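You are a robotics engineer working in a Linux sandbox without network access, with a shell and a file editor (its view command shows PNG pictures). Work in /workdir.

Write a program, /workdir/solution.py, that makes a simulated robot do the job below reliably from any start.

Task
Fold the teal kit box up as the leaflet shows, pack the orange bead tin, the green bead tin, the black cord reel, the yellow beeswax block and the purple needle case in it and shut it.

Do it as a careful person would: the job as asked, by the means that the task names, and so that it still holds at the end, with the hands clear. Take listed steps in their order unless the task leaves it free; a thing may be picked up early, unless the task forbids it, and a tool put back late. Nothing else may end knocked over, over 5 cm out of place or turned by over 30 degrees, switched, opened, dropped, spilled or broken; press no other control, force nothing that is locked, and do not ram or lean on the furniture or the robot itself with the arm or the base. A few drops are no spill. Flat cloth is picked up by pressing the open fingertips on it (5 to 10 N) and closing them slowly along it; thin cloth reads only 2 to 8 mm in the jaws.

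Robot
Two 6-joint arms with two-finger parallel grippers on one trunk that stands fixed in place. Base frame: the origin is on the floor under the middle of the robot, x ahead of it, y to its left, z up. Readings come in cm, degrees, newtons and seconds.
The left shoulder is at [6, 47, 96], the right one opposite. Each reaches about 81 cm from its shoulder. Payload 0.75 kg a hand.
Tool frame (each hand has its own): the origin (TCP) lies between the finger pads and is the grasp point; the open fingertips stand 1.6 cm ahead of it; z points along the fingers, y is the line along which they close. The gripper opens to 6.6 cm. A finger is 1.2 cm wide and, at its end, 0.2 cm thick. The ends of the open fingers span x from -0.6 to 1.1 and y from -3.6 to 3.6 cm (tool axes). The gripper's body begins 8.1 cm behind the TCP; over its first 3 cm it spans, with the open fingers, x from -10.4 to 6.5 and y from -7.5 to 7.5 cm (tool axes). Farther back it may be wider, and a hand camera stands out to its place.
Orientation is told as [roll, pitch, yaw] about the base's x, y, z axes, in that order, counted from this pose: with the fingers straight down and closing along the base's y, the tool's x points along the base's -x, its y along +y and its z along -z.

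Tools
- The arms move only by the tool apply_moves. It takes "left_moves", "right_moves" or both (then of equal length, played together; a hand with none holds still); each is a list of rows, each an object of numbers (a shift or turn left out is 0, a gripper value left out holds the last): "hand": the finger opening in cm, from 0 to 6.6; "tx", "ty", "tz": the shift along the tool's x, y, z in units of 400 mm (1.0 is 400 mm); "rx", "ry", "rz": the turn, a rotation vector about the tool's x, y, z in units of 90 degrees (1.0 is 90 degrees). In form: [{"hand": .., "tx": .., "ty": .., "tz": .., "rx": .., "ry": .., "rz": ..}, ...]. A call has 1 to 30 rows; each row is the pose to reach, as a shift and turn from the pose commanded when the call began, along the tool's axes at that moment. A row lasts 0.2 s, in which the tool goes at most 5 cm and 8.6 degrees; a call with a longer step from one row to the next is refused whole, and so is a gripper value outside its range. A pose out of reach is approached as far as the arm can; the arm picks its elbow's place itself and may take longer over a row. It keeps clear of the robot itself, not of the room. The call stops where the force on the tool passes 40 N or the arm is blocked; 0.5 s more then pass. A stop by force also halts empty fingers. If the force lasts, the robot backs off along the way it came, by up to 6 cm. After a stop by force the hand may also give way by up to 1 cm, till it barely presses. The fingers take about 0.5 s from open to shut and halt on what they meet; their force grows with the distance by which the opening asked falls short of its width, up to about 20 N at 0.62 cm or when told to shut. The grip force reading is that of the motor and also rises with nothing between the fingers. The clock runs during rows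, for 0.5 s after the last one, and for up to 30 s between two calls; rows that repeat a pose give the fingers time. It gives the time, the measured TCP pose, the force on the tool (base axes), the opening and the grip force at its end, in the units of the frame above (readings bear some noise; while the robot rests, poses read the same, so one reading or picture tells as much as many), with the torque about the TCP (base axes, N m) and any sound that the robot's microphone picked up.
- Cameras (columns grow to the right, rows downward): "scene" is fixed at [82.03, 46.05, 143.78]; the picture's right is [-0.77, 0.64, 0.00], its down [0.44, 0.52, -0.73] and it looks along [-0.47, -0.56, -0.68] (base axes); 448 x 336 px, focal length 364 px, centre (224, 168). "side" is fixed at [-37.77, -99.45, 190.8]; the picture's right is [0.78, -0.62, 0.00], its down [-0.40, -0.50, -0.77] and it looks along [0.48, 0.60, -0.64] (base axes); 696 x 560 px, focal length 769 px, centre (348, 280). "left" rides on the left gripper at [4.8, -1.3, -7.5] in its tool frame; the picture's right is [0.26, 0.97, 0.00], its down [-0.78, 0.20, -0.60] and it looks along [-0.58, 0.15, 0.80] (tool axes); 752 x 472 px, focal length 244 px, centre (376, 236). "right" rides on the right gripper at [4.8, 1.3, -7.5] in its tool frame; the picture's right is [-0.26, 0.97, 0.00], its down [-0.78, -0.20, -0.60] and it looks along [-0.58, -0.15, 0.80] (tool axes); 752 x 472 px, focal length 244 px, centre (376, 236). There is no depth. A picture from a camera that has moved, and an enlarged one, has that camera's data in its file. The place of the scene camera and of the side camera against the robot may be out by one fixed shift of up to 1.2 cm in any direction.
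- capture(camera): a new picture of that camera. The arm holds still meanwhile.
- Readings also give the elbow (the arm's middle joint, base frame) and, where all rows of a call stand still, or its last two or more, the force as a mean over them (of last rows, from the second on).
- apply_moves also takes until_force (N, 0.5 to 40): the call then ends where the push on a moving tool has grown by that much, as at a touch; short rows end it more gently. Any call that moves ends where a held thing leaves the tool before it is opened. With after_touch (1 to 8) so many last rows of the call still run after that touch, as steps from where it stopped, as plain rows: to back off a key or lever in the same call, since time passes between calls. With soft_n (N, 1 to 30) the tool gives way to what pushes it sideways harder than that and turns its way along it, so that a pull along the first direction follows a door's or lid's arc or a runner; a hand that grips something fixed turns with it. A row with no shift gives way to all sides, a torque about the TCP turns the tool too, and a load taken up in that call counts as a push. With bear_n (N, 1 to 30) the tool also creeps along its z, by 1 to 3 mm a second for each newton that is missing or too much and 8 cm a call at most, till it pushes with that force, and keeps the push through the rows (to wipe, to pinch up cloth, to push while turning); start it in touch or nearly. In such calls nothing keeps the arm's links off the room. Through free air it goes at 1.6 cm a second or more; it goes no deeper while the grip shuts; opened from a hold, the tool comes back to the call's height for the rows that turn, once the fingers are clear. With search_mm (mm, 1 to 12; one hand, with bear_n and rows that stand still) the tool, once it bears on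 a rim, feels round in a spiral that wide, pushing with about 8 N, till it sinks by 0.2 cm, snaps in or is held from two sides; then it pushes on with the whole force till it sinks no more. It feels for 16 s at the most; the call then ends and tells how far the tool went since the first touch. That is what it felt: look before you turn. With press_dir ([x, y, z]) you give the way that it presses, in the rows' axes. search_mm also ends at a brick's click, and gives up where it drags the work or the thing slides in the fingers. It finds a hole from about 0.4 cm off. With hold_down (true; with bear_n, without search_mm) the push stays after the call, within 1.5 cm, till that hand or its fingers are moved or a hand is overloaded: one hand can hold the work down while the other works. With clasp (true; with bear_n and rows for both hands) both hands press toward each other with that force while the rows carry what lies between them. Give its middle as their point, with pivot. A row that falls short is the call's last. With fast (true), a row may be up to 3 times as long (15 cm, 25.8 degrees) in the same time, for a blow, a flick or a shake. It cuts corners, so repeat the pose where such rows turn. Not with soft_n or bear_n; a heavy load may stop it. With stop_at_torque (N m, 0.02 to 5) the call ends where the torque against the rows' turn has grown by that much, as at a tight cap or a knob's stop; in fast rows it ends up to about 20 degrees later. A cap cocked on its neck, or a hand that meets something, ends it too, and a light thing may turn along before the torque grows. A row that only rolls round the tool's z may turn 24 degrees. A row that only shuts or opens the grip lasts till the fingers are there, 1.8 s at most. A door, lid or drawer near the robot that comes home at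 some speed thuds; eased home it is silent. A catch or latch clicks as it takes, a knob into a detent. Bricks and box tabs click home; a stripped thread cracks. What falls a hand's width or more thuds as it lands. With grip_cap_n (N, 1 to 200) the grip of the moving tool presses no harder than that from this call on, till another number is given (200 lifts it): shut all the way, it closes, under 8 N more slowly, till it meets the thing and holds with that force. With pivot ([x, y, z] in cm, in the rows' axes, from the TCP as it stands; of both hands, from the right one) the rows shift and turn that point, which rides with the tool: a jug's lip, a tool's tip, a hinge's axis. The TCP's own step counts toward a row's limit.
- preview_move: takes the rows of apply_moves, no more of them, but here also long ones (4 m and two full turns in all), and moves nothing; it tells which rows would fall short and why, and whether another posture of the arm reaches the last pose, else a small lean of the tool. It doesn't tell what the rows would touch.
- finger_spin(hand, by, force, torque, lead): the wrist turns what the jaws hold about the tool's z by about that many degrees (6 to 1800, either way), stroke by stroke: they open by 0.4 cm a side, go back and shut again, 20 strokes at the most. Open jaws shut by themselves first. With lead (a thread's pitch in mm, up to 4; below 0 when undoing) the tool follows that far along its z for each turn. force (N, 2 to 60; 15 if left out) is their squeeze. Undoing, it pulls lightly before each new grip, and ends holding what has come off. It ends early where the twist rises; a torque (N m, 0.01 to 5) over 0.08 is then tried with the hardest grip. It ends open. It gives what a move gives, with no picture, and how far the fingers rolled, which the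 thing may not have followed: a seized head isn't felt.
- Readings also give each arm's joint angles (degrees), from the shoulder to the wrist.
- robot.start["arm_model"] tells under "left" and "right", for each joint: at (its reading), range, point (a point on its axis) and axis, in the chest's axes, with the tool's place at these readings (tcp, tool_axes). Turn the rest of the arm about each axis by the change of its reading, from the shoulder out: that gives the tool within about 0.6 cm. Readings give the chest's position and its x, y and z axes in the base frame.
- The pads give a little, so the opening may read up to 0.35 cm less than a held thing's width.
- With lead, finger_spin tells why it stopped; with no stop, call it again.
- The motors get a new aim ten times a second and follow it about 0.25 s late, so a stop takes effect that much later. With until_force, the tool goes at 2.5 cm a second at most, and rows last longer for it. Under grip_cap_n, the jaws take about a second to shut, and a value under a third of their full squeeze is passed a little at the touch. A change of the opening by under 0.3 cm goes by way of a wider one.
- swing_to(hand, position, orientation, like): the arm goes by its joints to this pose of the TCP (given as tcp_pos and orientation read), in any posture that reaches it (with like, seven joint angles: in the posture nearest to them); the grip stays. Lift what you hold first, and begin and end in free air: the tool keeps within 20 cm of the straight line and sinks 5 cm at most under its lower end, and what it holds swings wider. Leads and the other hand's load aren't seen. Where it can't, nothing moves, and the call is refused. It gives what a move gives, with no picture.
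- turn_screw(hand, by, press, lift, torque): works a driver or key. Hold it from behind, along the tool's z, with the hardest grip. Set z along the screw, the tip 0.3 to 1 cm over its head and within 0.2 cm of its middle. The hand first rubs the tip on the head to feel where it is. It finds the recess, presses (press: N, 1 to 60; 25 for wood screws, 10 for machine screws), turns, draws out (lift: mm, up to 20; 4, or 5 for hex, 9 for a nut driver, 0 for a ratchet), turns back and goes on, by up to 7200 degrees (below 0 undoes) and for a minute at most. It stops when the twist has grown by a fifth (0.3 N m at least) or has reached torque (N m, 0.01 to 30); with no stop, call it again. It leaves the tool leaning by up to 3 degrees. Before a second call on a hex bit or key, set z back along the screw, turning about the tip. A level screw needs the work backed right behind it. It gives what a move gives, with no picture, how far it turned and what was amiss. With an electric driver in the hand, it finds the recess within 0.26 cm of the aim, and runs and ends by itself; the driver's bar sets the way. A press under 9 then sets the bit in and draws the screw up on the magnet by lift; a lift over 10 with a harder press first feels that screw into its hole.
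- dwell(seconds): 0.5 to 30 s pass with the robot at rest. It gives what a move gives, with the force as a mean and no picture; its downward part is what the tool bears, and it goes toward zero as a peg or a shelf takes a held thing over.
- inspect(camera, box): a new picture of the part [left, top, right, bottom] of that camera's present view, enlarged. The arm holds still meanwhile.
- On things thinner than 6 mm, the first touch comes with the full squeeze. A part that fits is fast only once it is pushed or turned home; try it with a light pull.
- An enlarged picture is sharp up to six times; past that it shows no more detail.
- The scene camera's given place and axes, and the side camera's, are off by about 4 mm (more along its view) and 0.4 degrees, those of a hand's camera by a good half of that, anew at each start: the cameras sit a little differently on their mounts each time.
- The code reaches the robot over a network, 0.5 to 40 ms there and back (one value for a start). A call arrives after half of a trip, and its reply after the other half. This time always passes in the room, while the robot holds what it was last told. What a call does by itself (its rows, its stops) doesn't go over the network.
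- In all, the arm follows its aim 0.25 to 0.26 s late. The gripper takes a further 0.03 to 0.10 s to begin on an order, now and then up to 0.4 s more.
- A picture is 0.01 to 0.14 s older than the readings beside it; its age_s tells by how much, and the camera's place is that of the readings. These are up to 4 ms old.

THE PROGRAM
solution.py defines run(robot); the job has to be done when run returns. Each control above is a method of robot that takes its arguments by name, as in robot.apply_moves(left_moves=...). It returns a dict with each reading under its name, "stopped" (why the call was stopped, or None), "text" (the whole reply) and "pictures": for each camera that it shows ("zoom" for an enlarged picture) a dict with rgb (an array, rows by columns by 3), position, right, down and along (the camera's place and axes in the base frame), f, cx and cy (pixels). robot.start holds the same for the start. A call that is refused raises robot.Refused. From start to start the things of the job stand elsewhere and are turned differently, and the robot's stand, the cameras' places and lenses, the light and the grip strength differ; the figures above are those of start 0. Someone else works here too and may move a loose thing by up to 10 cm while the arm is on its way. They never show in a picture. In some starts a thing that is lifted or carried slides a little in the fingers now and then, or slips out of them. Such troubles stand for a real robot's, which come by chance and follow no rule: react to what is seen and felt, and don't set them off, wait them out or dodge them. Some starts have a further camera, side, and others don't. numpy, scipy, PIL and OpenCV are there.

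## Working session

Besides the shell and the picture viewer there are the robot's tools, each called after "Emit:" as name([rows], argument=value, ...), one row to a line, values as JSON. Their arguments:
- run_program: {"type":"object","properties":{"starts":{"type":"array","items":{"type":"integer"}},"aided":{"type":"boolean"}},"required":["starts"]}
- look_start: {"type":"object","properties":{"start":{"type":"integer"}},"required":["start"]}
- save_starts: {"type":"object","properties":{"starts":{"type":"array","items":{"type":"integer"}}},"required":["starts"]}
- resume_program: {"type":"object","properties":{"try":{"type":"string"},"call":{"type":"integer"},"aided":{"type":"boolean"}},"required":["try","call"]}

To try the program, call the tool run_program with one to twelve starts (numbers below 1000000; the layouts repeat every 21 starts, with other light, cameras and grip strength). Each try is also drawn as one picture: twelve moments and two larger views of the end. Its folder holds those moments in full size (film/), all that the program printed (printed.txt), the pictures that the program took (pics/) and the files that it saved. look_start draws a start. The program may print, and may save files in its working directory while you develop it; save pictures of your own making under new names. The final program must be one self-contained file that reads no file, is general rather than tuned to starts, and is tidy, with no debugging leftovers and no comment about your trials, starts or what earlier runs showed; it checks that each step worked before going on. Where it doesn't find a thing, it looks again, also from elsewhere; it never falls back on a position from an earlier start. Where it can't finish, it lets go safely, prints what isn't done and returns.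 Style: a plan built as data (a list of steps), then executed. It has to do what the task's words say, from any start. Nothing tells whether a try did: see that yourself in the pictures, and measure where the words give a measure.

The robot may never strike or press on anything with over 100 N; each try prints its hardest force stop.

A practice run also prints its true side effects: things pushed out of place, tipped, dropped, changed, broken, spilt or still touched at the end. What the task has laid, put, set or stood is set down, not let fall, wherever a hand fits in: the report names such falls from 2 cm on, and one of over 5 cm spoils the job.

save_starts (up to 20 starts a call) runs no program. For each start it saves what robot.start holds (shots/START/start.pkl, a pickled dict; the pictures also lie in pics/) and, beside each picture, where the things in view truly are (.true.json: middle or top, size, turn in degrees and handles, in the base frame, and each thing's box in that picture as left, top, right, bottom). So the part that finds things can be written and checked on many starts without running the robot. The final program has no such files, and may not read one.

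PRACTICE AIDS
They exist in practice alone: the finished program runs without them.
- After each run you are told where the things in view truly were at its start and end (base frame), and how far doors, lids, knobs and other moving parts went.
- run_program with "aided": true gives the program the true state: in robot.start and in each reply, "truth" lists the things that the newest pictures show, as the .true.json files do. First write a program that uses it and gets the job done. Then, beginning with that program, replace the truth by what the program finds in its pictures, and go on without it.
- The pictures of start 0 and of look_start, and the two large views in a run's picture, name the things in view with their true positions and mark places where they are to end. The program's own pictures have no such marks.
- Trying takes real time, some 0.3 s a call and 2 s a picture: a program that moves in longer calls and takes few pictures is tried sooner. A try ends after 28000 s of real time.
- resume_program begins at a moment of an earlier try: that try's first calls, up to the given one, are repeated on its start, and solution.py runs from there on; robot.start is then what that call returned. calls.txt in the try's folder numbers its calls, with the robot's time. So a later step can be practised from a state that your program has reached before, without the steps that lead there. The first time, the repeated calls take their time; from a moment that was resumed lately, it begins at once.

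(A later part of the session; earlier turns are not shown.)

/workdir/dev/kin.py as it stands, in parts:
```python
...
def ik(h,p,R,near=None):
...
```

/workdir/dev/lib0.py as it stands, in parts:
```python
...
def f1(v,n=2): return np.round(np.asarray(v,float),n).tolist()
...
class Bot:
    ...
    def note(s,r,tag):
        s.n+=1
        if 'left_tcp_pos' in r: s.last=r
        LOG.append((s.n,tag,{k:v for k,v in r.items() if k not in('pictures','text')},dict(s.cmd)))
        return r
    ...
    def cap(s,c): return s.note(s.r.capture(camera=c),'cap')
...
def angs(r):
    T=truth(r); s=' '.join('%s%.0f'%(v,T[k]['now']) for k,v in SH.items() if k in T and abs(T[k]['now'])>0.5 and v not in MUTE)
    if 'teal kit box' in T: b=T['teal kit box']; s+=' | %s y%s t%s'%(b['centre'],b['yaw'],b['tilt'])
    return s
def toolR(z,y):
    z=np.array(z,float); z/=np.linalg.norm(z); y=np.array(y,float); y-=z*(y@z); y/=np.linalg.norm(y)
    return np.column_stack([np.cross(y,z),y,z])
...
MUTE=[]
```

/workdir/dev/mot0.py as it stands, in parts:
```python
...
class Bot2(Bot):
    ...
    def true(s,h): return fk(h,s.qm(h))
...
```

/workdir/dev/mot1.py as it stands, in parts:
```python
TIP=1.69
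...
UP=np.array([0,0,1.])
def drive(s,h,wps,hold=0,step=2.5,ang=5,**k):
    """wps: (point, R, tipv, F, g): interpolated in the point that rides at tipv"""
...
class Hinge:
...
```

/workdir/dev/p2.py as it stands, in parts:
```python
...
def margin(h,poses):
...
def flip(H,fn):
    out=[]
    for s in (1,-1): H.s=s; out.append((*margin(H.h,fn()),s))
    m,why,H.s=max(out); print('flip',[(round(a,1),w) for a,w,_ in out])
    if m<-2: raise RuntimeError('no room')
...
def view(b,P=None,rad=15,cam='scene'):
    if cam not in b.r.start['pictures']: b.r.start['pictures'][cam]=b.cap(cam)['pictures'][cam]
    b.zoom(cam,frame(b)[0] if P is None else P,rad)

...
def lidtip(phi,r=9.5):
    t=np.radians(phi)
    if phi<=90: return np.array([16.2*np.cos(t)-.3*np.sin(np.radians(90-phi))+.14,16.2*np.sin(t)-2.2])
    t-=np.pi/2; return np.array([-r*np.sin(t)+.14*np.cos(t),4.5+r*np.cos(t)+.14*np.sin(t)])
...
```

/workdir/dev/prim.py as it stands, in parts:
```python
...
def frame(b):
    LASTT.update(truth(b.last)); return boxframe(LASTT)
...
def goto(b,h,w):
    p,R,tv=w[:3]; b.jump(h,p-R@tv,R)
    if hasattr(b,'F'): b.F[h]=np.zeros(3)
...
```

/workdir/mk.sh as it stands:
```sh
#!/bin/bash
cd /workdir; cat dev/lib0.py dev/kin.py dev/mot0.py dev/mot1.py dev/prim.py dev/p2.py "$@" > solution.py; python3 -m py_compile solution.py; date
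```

```bash
cd /workdir && cat >> dev/p2.py <<'E'
def hold(b,lean=42,F=16,x=-1.5,w=3.5):
    c,B=frame(b); h='right'; Z=np.array([-.6,0,TIP]); z=B@[0,np.sin(np.radians(lean)),-np.cos(np.radians(lean))]
    R=max((toolR(z,B@[s,0,0]) for s in(1,-1)),key=lambda R:R[2,0]); P=c+B@[x,-5.85,4.6]
    print('hold',margin(h,[(P+UP*4,R,Z),(P,R,Z)]),f1(np.degrees(ik(h,P-R@Z,R)),0))
    goto(b,h,(P-z*3+UP*3,R,Z)); b.drive(h,[(P+UP*1.5,R,Z,None,w)]); b.drive(h,[(P+UP*.3,R,Z,None,w)],step=.4,hold=1); b.drive(h,[(P,R,Z,-UP*F,w)],hold=2)
    b.pinned=(P,R,Z,z); held_at(b)
def held_at(b):
    c,B=frame(b); p,R=b.true('right'); print('  right tip',f1(B.T@(p+R@b.pinned[2]-c)),b.last['right_contact_force'],angs(b.last))
def unhold(b):
    P,R,Z,z=b.pinned; h='right'
    b.drive(h,[(P+UP*.6,R,Z,None,None),(P+UP*1.5-z*[1,1,0]*8,R,Z,None,None),(P+UP*4-z*[1,1,0]*22,R,Z,None,None)]); print('unpinned',angs(b.last))
E
cat > dev/e35.py <<'E'
MUTE[:]='LS RS LF RF FW WT IW'.split()
def main(b,h):
    hold(b); c,B=frame(b); H=Hinge(b,h,c+B@[0,6.4,0],B@[0,1,0]); Z=np.array([0,0,TIP]); FL=102
    def flap(phi,r,g=None,F=0):
        t=np.radians(phi); d=np.radians(min(138,phi+FL)); P=16.15*np.array([np.cos(t),np.sin(t)])+r*np.array([np.cos(d),np.sin(d)])+[0,.14]
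        return (H.P(*P),H.R(min(48,phi+FL-90)),Z,(H.u*np.cos(t)+UP*np.sin(t))*F,g)
    def push(phi,r=9,F=0,dx=0,dz=0):
        t=np.radians(phi); lean=np.interp(phi,[90,150],[12,22]); z=B@[0,-np.sin(np.radians(lean)),-np.cos(np.radians(lean))]
        R=max((toolR(z,B@[s,0,0]) for s in(1,-1)),key=lambda R:R[2,0])
        x,zz=lidtip(phi,r) if phi>90 else (16.25*np.cos(t)-.1,16.2*np.sin(t)-2.7)
        return (H.P(x+dx,zz+dz)+B@[1.5,0,0],R,np.array([.6,0,TIP]),-UP*F,3.5)
    def st(tag): b.cap('side'); p,R=b.true(h); print(tag,f1(B.T@(p+R@[.6,0,TIP]-c)),f1(B.T@b.last[h+'_contact_force'],0),angs(b.last),*[l for l in b.last['text'].split('\n') if 'sound' in l or 'hear' in l])
    flip(H,lambda:[flap(0,9),flap(0,2),flap(45,2)]); print(margin(h,[push(p) for p in range(20,181,20)]),[int(np.degrees(ik(h,P-R@tv,R)[4])) for P,R,tv,*_ in[push(p) for p in range(20,181,20)]])
    goto(b,h,flap(0,9)); b.drive(h,[flap(0,7,3),flap(0,1.8)],hold=1); b.drive(h,[flap(0,1.8,0)],hold=2); H.st('grip')
    b.drive(h,[flap(p,1.8,F=2) for p in range(0,26,5)],hold=1); st('half'); held_at(b); b.drive(h,[flap(p,1.8,F=2) for p in range(30,51,5)],hold=1); st('lifted'); held_at(b)
    b.drive(h,[flap(p,1.8) for p in range(45,19,-5)]+[flap(20,1.8,4),flap(20,1.8),flap(20,7)]); st('let go')
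    goto(b,h,push(22,dx=3,dz=12)); b.drive(h,[push(20,dx=2)]); b.cap(h)
    for p0,p1 in((20,50),(50,90),(90,130),(130,150)):
        b.drive(h,[push(p) for p in range(p0,p1+1,5)],hold=1); st(p1)
    held_at(b); b.cap(h); view(b,rad=15)
    for p in (156,162,168,174,180):
        b.drive(h,[push(p-3,F=2),push(p,F=3)],hold=1); st(p)
        if p==162: b.cap(h); view(b,rad=12); unhold(b)
    b.drive(h,[push(180,F=12)],hold=2); st('press'); view(b,rad=12)
    b.drive(h,[push(180),push(180,dz=10)],hold=1); st('up'); view(b,rad=12)
    b.note(b.r.dwell(seconds=10),'dwell'); st('later')
E
./mk.sh dev/e35.py
```

```text
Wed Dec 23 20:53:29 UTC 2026
```

Emit:
resume_program(try="050_start9", call=620, aided=true)

```text
start 9: the program ran to its end; ended at 1211 s after 51 calls; force stops 1, the hardest at 40 N; side effects: none; picture: runs/052_start9/film.png
truly, at the start (base frame, cm): teal kit box middle [37.9, 7.4, 74.1], turned -82.0 degrees; orange bead tin middle [39.0, -19.6, 75.0], turned 92.0 degrees; teal kit box inside top [38.1, 7.4, 74.3], turned -82.0 degrees; green bead tin middle [28.4, -14.0, 75.0], turned 93.0 degrees; black cord reel middle [47.0, -20.6, 75.1], turned -157.0 degrees; yellow beeswax block middle [52.5, -11.2, 74.9], turned -32.0 degrees; purple needle case middle [38.1, -11.8, 74.8], turned -72.0 degrees; teal kit box front wall middle [29.4, 6.2, 74.1], turned to -0.0 degrees (shut 90.0, open 0.0); teal kit box wall top middle [27.0, 5.8, 74.1], turned to -0.0 degrees (shut 90.0, open 0.0); teal kit box right side middle [39.4, -3.4, 74.1], turned to 0.0 degrees (shut 90.0, open 0.0); teal kit box inner wall middle [24.5, 5.5, 74.1], turned to 0.0 degrees (shut 90.0, open 0.0); teal kit box right front ear middle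 [30.7, -4.5, 74.1], turned to -0.0 degrees (shut 90.0, open 0.0); teal kit box back wall middle [46.4, 8.5, 74.1], turned to -0.0 degrees (shut 90.0, open 0.0); teal kit box left side middle [36.4, 18.1, 74.1], turned to 0.0 degrees (shut 90.0, open 0.0); teal kit box left front ear middle [27.7, 16.8, 74.1], turned to -0.0 degrees (shut 90.0, open 0.0); teal kit box right back ear middle [47.8, -2.2, 74.1], turned to 0.0 degrees (shut 90.0, open 0.0)
truly, at the end (base frame, cm): teal kit box middle [42.1, -9.3, 74.1], turned -1.0 degrees; orange bead tin middle [39.0, -19.7, 75.0], turned 92.0 degrees; teal kit box inside top [42.1, -9.1, 74.3], turned -1.0 degrees; green bead tin middle [28.4, -14.0, 75.0], turned 93.0 degrees; black cord reel middle [47.0, -20.6, 75.1], turned -157.0 degrees; yellow beeswax block middle [53.2, -11.8, 74.9], turned -15.0 degrees; purple needle case middle [37.1, -16.8, 74.8], turned -1.0 degrees; teal kit box lid flap middle [42.3, 5.7, 86.3], turned to 100.8 degrees (shut 90.0, open 0.0); teal kit box wall top middle [42.1, -15.4, 78.4], turned to 94.0 degrees (shut 90.0, open 0.0); teal kit box lid middle [42.3, 4.2, 80.6], turned to 39.2 degrees (shut 90.0, open 0.0); teal kit box right side middle [50.8, -9.4, 76.3], turned to 89.8 degrees (shut 90.0, open 0.0); teal kit box inner wall middle [42.1, -15.0, 76.3], turned to 85.0 degrees (shut 90.0, open 0.0); teal kit box right lid wing middle [50.1, 3.0, 81.7], turned to 102.2 degrees (shut 90.0, open 0.0); teal kit box front wall middle [42.1, -15.7, 76.3], turned to 89.3 degrees (shut 90.0, open 0.0); teal kit box right back ear middle [48.4, -3.1, 76.3], turned to 85.1 degrees (shut 90.0, open 0.0); teal kit box left lid wing middle [34.0, 3.1, 81.7], turned to 87.9 degrees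 (shut 90.0, open 0.0)
truly, parts that move: teal kit box front wall turns from 90 (shut) to 0 (open) degrees: -0 at the start, -0 to 90.6 on the way, 89.3 at the end; teal kit box wall top turns from 90 (shut) to 0 (open) degrees: -0 at the start, -0 to 95.1 on the way, 94 at the end; teal kit box right side turns from 90 (shut) to 0 (open) degrees: 0 at the start, 0 to 89.8 on the way, 89.8 at the end; teal kit box inner wall turns from 90 (shut) to 0 (open) degrees: 0 at the start, 0 to 97.8 on the way, 85 at the end; teal kit box right front ear turns from 90 (shut) to 0 (open) degrees: -0 at the start, -0 to -0 on the way, -0 at the end; teal kit box back wall turns from 90 (shut) to 0 (open) degrees: -0 at the start, -0 to 45.1 on the way, 19.4 at the end; teal kit box left side turns from 90 (shut) to 0 (open) degrees: 0 at the start, 0 to 89.8 on the way, 89.7 at the end; teal kit box left front ear turns from 90 (shut) to 0 (open) degrees: -0 at the start, -0 to 90.2 on the way, 90.2 at the end
hold (np.float64(2.67213602035858), 'joint') [43.0, 54.0, 64.0, 49.0, 53.0, 88.0]
  right tip [-1.53, -5.8, 4.18] [-5.4, -4.5, 23.6] LB84 RB85 | [41.3, 9.5, 74.1] y17.0 t0
flip [(np.float64(3.0), 'mat'), (np.float64(3.0), 'joint')]
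(np.float64(1.7525351526273738), 'mat') [27, 37, 45, 51, 52, 48, 43, 39, 35]
10 grip A [15.67, 1.64] B [15.85, 1.68] F [-2.0, 2.0] w 0.18 32.8 LW88 RW102 FL101 | [41.3, 9.5, 74.2] y17.0 t0
half [-0.77, 20.2, 8.59] [-4.0, 6.0, -0.0] LID10 LW88 RW102 FL100 | [41.3, 9.5, 74.5] y17.0 t4
  right tip [-1.53, -5.95, 4.16] [-3.4, -5.0, 24.3] LID10 LW88 RW102 FL100 | [41.3, 9.5, 74.5] y17.0 t4
lifted [-0.57, 15.58, 14.54] [-5.0, 11.0, 0.0] LID12 LW88 RW102 FL84 | [41.4, 9.5, 74.7] y17.0 t5
  right tip [-1.57, -5.98, 4.15] [-0.3, -4.8, 24.8] LID12 LW88 RW102 FL84 | [41.4, 9.5, 74.7] y17.0 t5
let go [-0.5, 17.83, 11.66] [0.0, 0.0, -5.0] LW88 RW102 FL101 | [41.4, 9.5, 74.2] y17.0 t1
50 [2.24, 17.35, 10.21] [1.0, 7.0, 2.0] LID38 LW88 RW102 FL101 | [41.7, 9.2, 74.1] y14.0 t0
90 [1.64, 6.53, 13.33] [-4.0, 8.0, -0.0] LID70 LW88 RW102 FL101 | [41.7, 9.2, 74.1] y14.0 t0
130 [4.13, 2.13, 12.49] [-0.0, 18.0, 14.0] LB101 LID77 LW87 RW102 FL101 | [43.4, 7.5, 74.2] y2.0 t0
150 [5.36, -0.45, 12.28] [-0.0, 20.0, 26.0] LB111 LID76 LW88 RW102 FL101 | [44.5, 5.4, 74.1] y-9.0 t0
  right tip [-2.05, -3.25, 3.33] [2.9, -3.1, 21.8] LB111 LID76 LW88 RW102 FL101 | [44.5, 5.4, 74.1] y-9.0 t0
STOPPED stopped in row 3 (left hand): the force on the tool passed its limit at 40 N (the readings are from after the stop); the commanded pose is now the measured one
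156 [5.87, -0.46, 11.77] [2.0, 0.0, -1.0] LB117 BW45 LID75 LW89 RW102 FL101 | [44.5, 5.3, 74.1] y-10.0 t0
162 [1.52, -2.26, 7.85] [-1.0, 2.0, 3.0] LB84 BW23 LID50 LW88 RW102 FL101 | [42.0, -6.8, 74.1] y-4.0 t0
unpinned RB85 BW23 LID47 LW88 FL101 | [42.1, -7.2, 74.1] y-3.0 t0
168 [1.3, -2.28, 6.73] [-3.0, 6.0, 3.0] RB85 BW22 LID45 LW88 FL101 | [42.1, -8.1, 74.1] y-2.0 t0
174 [1.33, -2.44, 5.88] [-2.0, 5.0, 3.0] RB85 BW21 LID43 LW88 FL101 | [42.1, -8.9, 74.1] y-1.0 t0
180 [1.34, -2.51, 4.86] [-1.0, 4.0, 2.0] RB85 BW20 LID42 LW88 FL101 | [42.1, -9.2, 74.1] y-1.0 t0
press [0.91, -2.0, 3.12] [1.0, 1.0, 2.0] RB85 BW20 LID40 LW88 FL101 | [42.1, -9.2, 74.1] y-1.0 t0
up [1.48, -2.96, 16.03] [1.0, -2.0, -5.0] RB85 BW19 LID39 LW88 FL101 | [42.1, -9.3, 74.1] y-1.0 t0
later [1.46, -3.14, 16.43] [1.0, -1.0, -1.0] RB85 BW19 LID39 LW88 FL101 | [42.1, -9.3, 74.1] y-1.0 t0
```

```bash
cd /workdir && ls && ls dev && cat mk.sh && wc -l dev/*.py && cat dev/lib0.py dev/kin.py
```

```text
__pycache__
dev
mk.sh
pics
runs
shots
solution.py
start0
e1.py
e10.py
e11.py
e12.py
e13.py
e14.py
e15.py
e16.py
e17.py
e18.py
e19.py
e2.py
e20.py
e21.py
e22.py
e23.py
e24.py
e25.py
e26.py
e27.py
e28.py
e29.py
e3.py
e30.py
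e31.py
e32.py
e33.py
e34.py
e35.py
e4.py
e5.py
e6.py
e7.py
e8.py
e9.py
feas.py
feas2.py
fit1.py
fit2.py
fit3.py
fit4.py
fit5.py
fit6.py
grid.py
kin.py
lib0.py
maps.py
mont.py
mot0.py
mot1.py
p2.py
prim.py
rect.py
show.py
#!/bin/bash
cd /workdir; cat dev/lib0.py dev/kin.py dev/mot0.py dev/mot1.py dev/prim.py dev/p2.py "$@" > solution.py; python3 -m py_compile solution.py; date
   17 dev/e1.py
    6 dev/e10.py
   16 dev/e11.py
    6 dev/e12.py
   14 dev/e13.py
   14 dev/e14.py
   18 dev/e15.py
   27 dev/e16.py
   15 dev/e17.py
    5 dev/e18.py
    9 dev/e19.py
   11 dev/e2.py
    7 dev/e20.py
    9 dev/e21.py
    7 dev/e22.py
    3 dev/e23.py
    4 dev/e24.py
    4 dev/e25.py
    4 dev/e26.py
    5 dev/e27.py
    3 dev/e28.py
    7 dev/e29.py
   23 dev/e3.py
    8 dev/e30.py
    6 dev/e31.py
   15 dev/e32.py
    7 dev/e33.py
   21 dev/e34.py
   26 dev/e35.py
   25 dev/e4.py
   24 dev/e5.py
   29 dev/e6.py
   18 dev/e7.py
   20 dev/e8.py
   28 dev/e9.py
   46 dev/feas.py
   21 dev/feas2.py
   27 dev/fit1.py
   62 dev/fit2.py
   26 dev/fit3.py
   28 dev/fit4.py
   19 dev/fit5.py
   17 dev/fit6.py
   13 dev/grid.py
   28 dev/kin.py
   71 dev/lib0.py
   29 dev/maps.py
   12 dev/mont.py
   41 dev/mot0.py
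   39 dev/mot1.py
  343 dev/p2.py
   45 dev/prim.py
   11 dev/rect.py
    9 dev/show.py
 1348 total
import numpy as np, pickle, time
from scipy.spatial.transform import Rotation as Rot
R0=np.diag([-1.,1,-1])
def rpy2R(o): return Rot.from_euler('xyz',o,degrees=True).as_matrix()@R0
def R2rpy(R): return Rot.from_matrix(R@R0).as_euler('xyz',degrees=True)
def rv(v): return Rot.from_rotvec(np.radians(np.asarray(v,float))).as_matrix()
def f1(v,n=2): return np.round(np.asarray(v,float),n).tolist()
LOG=[]
class Bot:
    def __init__(s,robot):
        s.r=robot; s.last=robot.start
        s.cmd={h:(np.array(robot.start[h+'_tcp_pos']),rpy2R(robot.start[h+'_orientation'])) for h in('left','right')}
        s.n=0
    def pose(s,h): return np.array(s.last[h+'_tcp_pos']),rpy2R(s.last[h+'_orientation'])
    def note(s,r,tag):
        s.n+=1
        if 'left_tcp_pos' in r: s.last=r
        LOG.append((s.n,tag,{k:v for k,v in r.items() if k not in('pictures','text')},dict(s.cmd)))
        return r
    def swing(s,h,p,R,**k):
        r=s.r.swing_to(hand=h,position=f1(p,3),orientation=f1(R2rpy(R),3),**k)
        s.cmd[h]=(np.array(p,float),R); return s.note(r,'swing')
    def rows(s,h,poses):
        p0,Rc=s.cmd[h]; out=[]
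        for q in poses:
            t=Rc.T@(np.array(q[0])-p0)/40; w=Rot.from_matrix(Rc.T@q[1]).as_rotvec()/(np.pi/2)
            row=dict(tx=t[0],ty=t[1],tz=t[2],rx=w[0],ry=w[1],rz=w[2])
            if len(q)>2 and q[2] is not None: row['hand']=q[2]
            out.append({k:float(v) for k,v in row.items()})
        return out
    def play(s,h,poses,**k):
        for i in range(0,len(poses),30):
            ps=poses[i:i+30]
            r=s.r.apply_moves(**{h+'_moves':s.rows(h,ps)},**k)
            s.cmd[h]=(np.array(ps[-1][0],float),ps[-1][1]); s.note(r,'play')
            if r['stopped']: print('STOPPED',r['stopped']); break
        return r
    def line(s,a,b,step=2.5,ang=7,g=None):
        w=Rot.from_matrix(a[1].T@b[1]).as_rotvec()
        n=int(max(1,np.ceil(np.linalg.norm(np.array(b[0])-a[0])/step),np.ceil(np.degrees(np.linalg.norm(w))/ang)))
        return [(np.array(a[0])+(np.array(b[0])-a[0])*(i/n),a[1]@Rot.from_rotvec(w*i/n).as_matrix(),g) for i in range(1,n+1)]
    def go(s,h,p,R=None,g=None,step=2.5,hold=0,**k):
        if R is None: R=s.cmd[h][1]
        ps=s.line(s.cmd[h],(p,R),step,g=g); ps+=[ps[-1]]*hold
        return s.play(h,ps,**k)
    def show(s,h,tag=''):
        p,R=s.pose(h); pc,Rc=s.cmd[h]
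        print(s.n,tag,h[0],'t',s.last['time'],'p',f1(p),'err',f1(p-pc),'rerr',f1(np.degrees(Rot.from_matrix(R@Rc.T).as_rotvec()),1),'F',s.last[h+'_contact_force'],'w',s.last[h+'_gripper_width'])
    def cap(s,c): return s.note(s.r.capture(camera=c),'cap')
    def zoom(s,c,P,rad):
        pic=s.r.start['pictures'][c]; d=np.array(P)-pic['position']; z=d@pic['along']
        u=pic['cx']+pic['f']*(d@pic['right'])/z; v=pic['cy']+pic['f']*(d@pic['down'])/z; k=pic['f']*rad/z
        H,W=pic['rgb'].shape[:2]; kx=k*W/H
        u=np.clip(u,kx,W-kx); v=np.clip(v,k,H-k)
        return s.note(s.r.inspect(camera=c,box=[int(u-kx),int(v-k),int(u+kx),int(v+k)]),'zoom')
    def save(s): pickle.dump(LOG,open('log.pkl','wb'))
def truth(r): return {t['name'].replace('teal kit box ',''):t for t in r.get('truth',[])}
def boxframe(T):
    b=T['teal kit box']; return np.array([b['centre'][0],b['centre'][1],74.0]),rv([0,0,b['yaw']])
SH={'left side':'LS','right side':'RS','left front ear':'LF','right front ear':'RF','left back ear':'LB','right back ear':'RB','front wall':'FW','wall top':'WT','inner wall':'IW','back wall':'BW','lid':'LID','left lid wing':'LW','right lid wing':'RW','lid flap':'FL'}
def angs(r):
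    T=truth(r); s=' '.join('%s%.0f'%(v,T[k]['now']) for k,v in SH.items() if k in T and abs(T[k]['now'])>0.5 and v not in MUTE)
    if 'teal kit box' in T: b=T['teal kit box']; s+=' | %s y%s t%s'%(b['centre'],b['yaw'],b['tilt'])
    return s
def toolR(z,y):
    z=np.array(z,float); z/=np.linalg.norm(z); y=np.array(y,float); y-=z*(y@z); y/=np.linalg.norm(y)
    return np.column_stack([np.cross(y,z),y,z])
def tr(b,h,tag=''):
    p,R=b.pose(h); pc,Rc=b.cmd[h]; snd=[l for l in b.last['text'].split('\n') if 'sound' in l or 'hear' in l]
    print(b.n,tag,h[0],f1(p),'e',f1(p-pc),'F',b.last[h+'_contact_force'],'w',b.last[h+'_gripper_width'],angs(b.last),*snd)
MUTE=[]
SIDE={'left':-1.,'right':1.}
UPPER=np.array([5.955,0,30.]); FORE=30.0; HAND=19.97
MT=np.array([[0,0,1.],[0,1,0],[-1,0,0]])
def rx(a): c,s=np.cos(a),np.sin(a); return np.array([[1,0,0],[0,c,-s],[0,s,c]])
def ry(a): c,s=np.cos(a),np.sin(a); return np.array([[c,0,s],[0,1,0],[-s,0,c]])
def rz(a): c,s=np.cos(a),np.sin(a); return np.array([[c,-s,0],[s,c,0],[0,0,1]])
def shoulder(h): return np.array([6.,-47*SIDE[h],96.])
def chain(h,q):
    S=shoulder(h); A=rz(q[0]); B=A@ry(q[1]); E=S+B@UPPER; C=B@ry(q[2]-np.pi/2); Wr=E+C[:,0]*FORE
    D=C@rx(q[3]); F=D@ry(q[4]); G=F@rx(q[5])
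    return Wr+G[:,0]*HAND,G@MT,np.array([S,S,E,Wr,Wr,Wr]),np.array([A[:,2],A[:,1],A[:,1],C[:,0],D[:,1],F[:,0]])
def fk(h,q): return chain(h,q)[:2]
def wrap(a): return (a+np.pi)%(2*np.pi)-np.pi
def ik(h,p,R,near=None):
    w=np.asarray(p)-R[:,2]*HAND-shoulder(h); r=np.hypot(w[0],w[1]); d=np.hypot(r,w[2]); L=np.linalg.norm(UPPER); off=np.arctan2(UPPER[0],UPPER[2])
    if d>L+FORE: return None
    q0=np.arctan2(w[1],w[0])
    q1=np.arctan2(r,w[2])-np.arccos((L*L+d*d-FORE*FORE)/(2*L*d))-off
    q2=np.pi-np.arccos((L*L+FORE*FORE-d*d)/(2*L*FORE))+off
    M=(rz(q0)@ry(q1+q2-np.pi/2)).T@R@MT.T
    q4=np.arccos(np.clip(M[0,0],-1,1)); q3=np.arctan2(M[1,0],-M[2,0]); q5=np.arctan2(M[0,1],M[0,2])
    a=np.array([q0,q1,q2,q3,q4,q5]); b=np.array([q0,q1,q2,wrap(q3+np.pi),-q4,wrap(q5+np.pi)])
    if near is not None and abs(b[3]-near[3])<abs(a[3]-near[3]): return b
    return a
def qread(h,r):
    j=np.radians(r[h+'_joint angles'])[[0,1,3,4,5,6]]; s=SIDE[h]; return j*[s,1,1,s,1,s]
def jac(h,q):
    p,R,O,Z=chain(h,q); return np.vstack([np.cross(Z,p-O).T,Z.T])
```

```bash
cd /workdir && cat dev/mot0.py dev/mot1.py dev/prim.py
```

```text
FRIC=np.radians([.27,.79,.44,.13,.1,.32])
def sag(h,q):
    p,R,O,Z=chain(h,q); g=np.array([0,0,-1.])
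    M=[(.8,(O[1]+O[2])/2,1),(.7,O[2]+(O[3]-O[2])*.55,2),(.75,O[3]+R[:,2]*7-R[:,0]*1,5)]
    return np.radians([0,.17,.18,1.1,.3,0])*np.array([sum(m*Z[j]@np.cross(P-O[j],g) for m,P,last in M if j<=last) for j in range(6)])*.0981
class Bot2(Bot):
    def __init__(s,robot,dq):
        Bot.__init__(s,robot); s.dq={h:np.radians(dq[h]) for h in SIDE}; s.dir={h:np.zeros(6) for h in SIDE}; s.qd={h:s.qm(h) for h in SIDE}; s.des={h:s.true(h) for h in SIDE}
    def qm(s,h): return ik(h,*s.pose(h),near=qread(h,s.last))+s.dq[h]
    def true(s,h): return fk(h,s.qm(h))
    def comp(s,h,p,R):
        q=ik(h,p,R,s.qd[h]); s.dir[h]=np.clip(s.dir[h]+wrap(q-s.qd[h])/np.radians(.15),-1,1); s.qd[h]=q; s.des[h]=(np.array(p),R)
        return fk(h,q-s.dq[h]+FRIC*s.dir[h]-sag(h,q))
    def jump(s,h,p,R):
        q=ik(h,p,R); s.qd[h]=s.qm(h); sg=np.array([SIDE[h],1,1,SIDE[h],1,SIDE[h]])
        return s.swing(h,*s.comp(h,p,R),like=f1(np.degrees(np.insert(q*sg,2,0))))
    def path(s,h,wps,step=1.2,hold=1,**k):
        ps=[]; a=s.des[h]
        for w in wps:
            w=(np.array(w[0],float),w[1] if len(w)>1 and w[1] is not None else a[1],w[2] if len(w)>2 else None)
            ps+=s.line(a,w,step,5,w[2]); a=w
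        ps=[(*s.comp(h,p,R),g) for p,R,g in ps]; ps+=[ps[-1]]*hold
        r=s.play(h,ps,**k)
        if r['stopped']: s.cmd[h]=s.pose(h); s.qd[h]=s.qm(h); s.des[h]=s.true(h); s.dir[h]*=0
        return r
def tt(b,h,c,B,tipv,tag=''):
    p,R=b.true(h); pd,Rd=b.des[h]; snd=[l for l in b.last['text'].split('\n') if 'sound' in l or 'hear' in l]
    print(b.n,tag,h[0],f1(B.T@(p+R@tipv-c)),'e',f1(B.T@(p+R@tipv-pd-Rd@tipv)),'F',f1(B.T@b.last[h+'_contact_force'],0),'w',b.last[h+'_gripper_width'],angs(b.last),*snd)
DQ9={'left':[0.3,-0.34,0.17,-1.5,-0.37,1.3],'right':[-2.11,-0.15,-0.37,4.69,2.76,2.59]}
KJ=np.array([80,160,240,60,200,10.])
def fpath(s,h,wps,tipv,hold=0,**k):
    ps=[]
    for w in wps:
        p,R,F=w[:3]; g=w[3] if len(w)>3 else None
        q=ik(h,np.array(p)-R@tipv,R,s.qd[h]); s.dir[h]=np.clip(s.dir[h]+wrap(q-s.qd[h])/np.radians(.15),-1,1); s.qd[h]=q; s.des[h]=fk(h,q)
        _,_,O,Z=chain(h,q); tau=np.array([Z[j]@np.cross(p-O[j],F) for j in range(6)])/100
        ps.append((*fk(h,q-s.dq[h]+FRIC*s.dir[h]-sag(h,q)+tau/KJ),g))
    r=s.play(h,ps+[ps[-1]]*hold,**k)
    if r['stopped']: s.cmd[h]=s.pose(h); s.qd[h]=s.qm(h); s.des[h]=s.true(h); s.dir[h]*=0
    return r
Bot2.fpath=fpath
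TIP=1.69
def unit(v): v=np.asarray(v,float); return v/np.linalg.norm(v)
UP=np.array([0,0,1.])
def drive(s,h,wps,hold=0,step=2.5,ang=5,**k):
    """wps: (point, R, tipv, F, g): interpolated in the point that rides at tipv"""
    if not hasattr(s,'F'): s.F={a:np.zeros(3) for a in SIDE}
    ps=[]; p0,Ra=s.des[h]; Fa=s.F[h]
    for w in wps:
        P,Rb,tv,Fb,g=w[:5]; Fb=np.zeros(3) if Fb is None else np.array(Fb,float); P0=p0+Ra@tv
        rot=Rot.from_matrix(Ra.T@Rb).as_rotvec()
        n=int(max(1,np.ceil(np.linalg.norm(P-P0)/step),np.ceil(np.degrees(np.linalg.norm(rot))/ang),np.ceil(np.linalg.norm(Fb-Fa)/6)))
        for i in range(1,n+1):
            t=i/n; R=Ra@Rot.from_rotvec(rot*t).as_matrix(); p=P0+(P-P0)*t; F=Fa+(Fb-Fa)*t
            q=ik(h,p-R@tv,R,s.qd[h]); s.dir[h]=np.clip(s.dir[h]+wrap(q-s.qd[h])/np.radians(.15),-1,1); s.qd[h]=q
            _,_,O,Z=chain(h,q); tau=np.array([Z[j]@np.cross(p-O[j],F) for j in range(6)])/100
            if np.linalg.norm(F)>1: s.dir[h][1:3]=np.clip(tau[1:3]/.6,-1,1)
            ps.append((*fk(h,q-s.dq[h]+FRIC*s.dir[h]-sag(h,q)+tau/KJ),g))
        p0,Ra,Fa=P-Rb@tv,Rb,Fb
    s.des[h]=(p0,Ra); s.F[h]=Fa
    r=s.play(h,ps+[ps[-1]]*hold,**k)
    if r['stopped']: s.cmd[h]=s.pose(h); s.qd[h]=s.qm(h); s.des[h]=s.true(h); s.dir[h]*=0; s.F[h]=np.zeros(3)
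    return r
Bot2.drive=drive
class Hinge:
    def __init__(s,b,h,O,u,flip=None):
        s.b,s.h,s.O,s.u=b,h,np.array(O,float),unit(u); s.v=np.cross(s.u,UP); s.s=1
        if flip is None:
            q=ik(h,s.O+UP*2,s.R(0)); flip=abs(q[5])>np.pi/2
        if flip: s.s=-1
    def R(s,phi): return rv(s.v*phi)@toolR(-UP,-s.u*s.s)
    def P(s,a,z): return s.O+s.u*a+UP*z
    def A(s,a,z,phi,w,f=0,g=None): return (s.P(a,z),s.R(phi),np.array([0,s.s*w/2,TIP]),-UP*f,g)
    def Bf(s,a,z,phi,w,f=0,g=None): return (s.P(a,z),s.R(phi),np.array([0,-s.s*w/2,TIP]),-UP*f,g)
    def st(s,tag=''):
        b,h=s.b,s.h; p,R=b.true(h); w=b.last[h+'_gripper_width']; M=np.array([s.u,UP])
        A=M@(p+R@[0,s.s*w/2,TIP]-s.O); Bt=M@(p+R@[0,-s.s*w/2,TIP]-s.O); F=M@b.last[h+'_contact_force']
        snd=[l for l in b.last['text'].split('\n') if 'sound' in l or 'hear' in l]
        print(b.n,tag,'A',f1(A),'B',f1(Bt),'F',f1(F,0),'w',w,b.last[h+'_gripper_force'],angs(b.last),*snd)
    def w(s): return s.b.last[s.h+'_gripper_width']
zA=lambda phi:.28+.2*np.sin(np.radians(max(phi,0)))
LASTT={}
def frame(b):
    LASTT.update(truth(b.last)); return boxframe(LASTT)
def now(b,name):
    LASTT.update(truth(b.last)); return LASTT.get(name,{}).get('now',0.)
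def goto(b,h,w):
    p,R,tv=w[:3]; b.jump(h,p-R@tv,R)
    if hasattr(b,'F'): b.F[h]=np.zeros(3)
def drag(b,h,at,c1,yaw1,press=7):
    c,B=frame(b); B1=rv([0,0,yaw1]); c1=np.array([*c1,74.]); P=c+B@[*at,0]; P1=c1+B1@[*at,0]; turn=B1@B.T
    cands=[B@toolR(-UP,[np.cos(a),np.sin(a),0]) for a in np.arange(4)*np.pi/2]
    R=min(cands,key=lambda R:max(abs(ik(h,P+UP*2,R)[5]),abs(ik(h,P1+UP*2,turn@R)[5])))
    tv=np.array([0,0,TIP]); goto(b,h,(P+UP*8,R,tv))
    b.drive(h,[(P+UP*1.5,R,tv,None,5),(P+UP*.5,R,tv,None,None),(P+UP*.28,R,tv,-UP*press,None),(P1+UP*.28,turn@R,tv,-UP*press,None)],hold=1,step=2)
    b.drive(h,[(P1+UP*.4,turn@R,tv,None,None),(P1+UP*9,turn@R,tv,None,None)]); b.cap(h); print('drag',c1,yaw1,angs(b.last))
def ratchet(b,H,L,name,a=-1.2,press=8,top=22,goal=35,t0=-3):
    h=H.h; w=min(6.6,L-a+.45)
    goto(b,h,H.A(a,8,t0,w)); b.cap(h)
    b.drive(h,[H.A(a,1.5,t0,w,g=w),H.A(a,.5,t0,w),H.A(a,.28,t0,w,press)],hold=1); out=[]
    wc=w-.6
    for k in range(6):
        b.drive(h,[H.A(a,.28,t0,wc,press,0)],hold=2,grip_cap_n=9); w1=H.w()
        out.append('[%.0f F%.0f w%.2f'%(now(b,name),b.last[h+'_contact_force'][2],w1))
        if k==0: w0=w1
        if now(b,name)>goal: break
        b.drive(h,[H.A(a,zA(f),f,w1,press,w1-.36) for f in np.arange(t0,top+1,2.5)],grip_cap_n=200)
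        out.append('%.0f g%.0f w%.2f]'%(now(b,name),b.last[h+'_gripper_force'],H.w()))
        wo=min(6.6,w1+.5)
        b.drive(h,[H.A(a,zA(top),top,wo,press,wo)]*2+[H.A(a,.28,t0,wo,press)],ang=7)
        wc=min(w1,L*np.cos(np.radians(now(b,name)))-a)
    print(name,*out)
    b.drive(h,[H.A(a,.28,0,w1+.6,press,w1+.6),H.A(a,.5,0,w1+.6),H.A(a,6,0,w1+.6)],grip_cap_n=200); H.st('up')
def held(H,th,s,w,g=None,f=0):
    t=np.radians(th); return (H.P(s*np.cos(t),.14+s*np.sin(t)),H.R(th-90),np.array([0,0,TIP]),-UP*f,g)
def upright(b,H,name,th0=70,over=106,s=1.5):
    h=H.h
    b.drive(h,[held(H,th0,6.5,5.6,5.6),held(H,th0,s,5.6)],hold=1); H.st('around')
    b.drive(h,[held(H,th0,s,0,0)],hold=2); H.st('grip')
    b.drive(h,[held(H,over,s,0)],hold=1,ang=4); H.st('over')
    b.drive(h,[held(H,over,s,0,3.0),held(H,92,s,0),held(H,92,7,0)]); H.st('up')
def fold(b,h,O,u,L,name,**k):
    c,B=frame(b); H=Hinge(b,h,c+B@O,B@u); ratchet(b,H,L,name,**k)
    c,B=frame(b); H.O=c+B@O
    if now(b,name)>25: upright(b,H,name)
```

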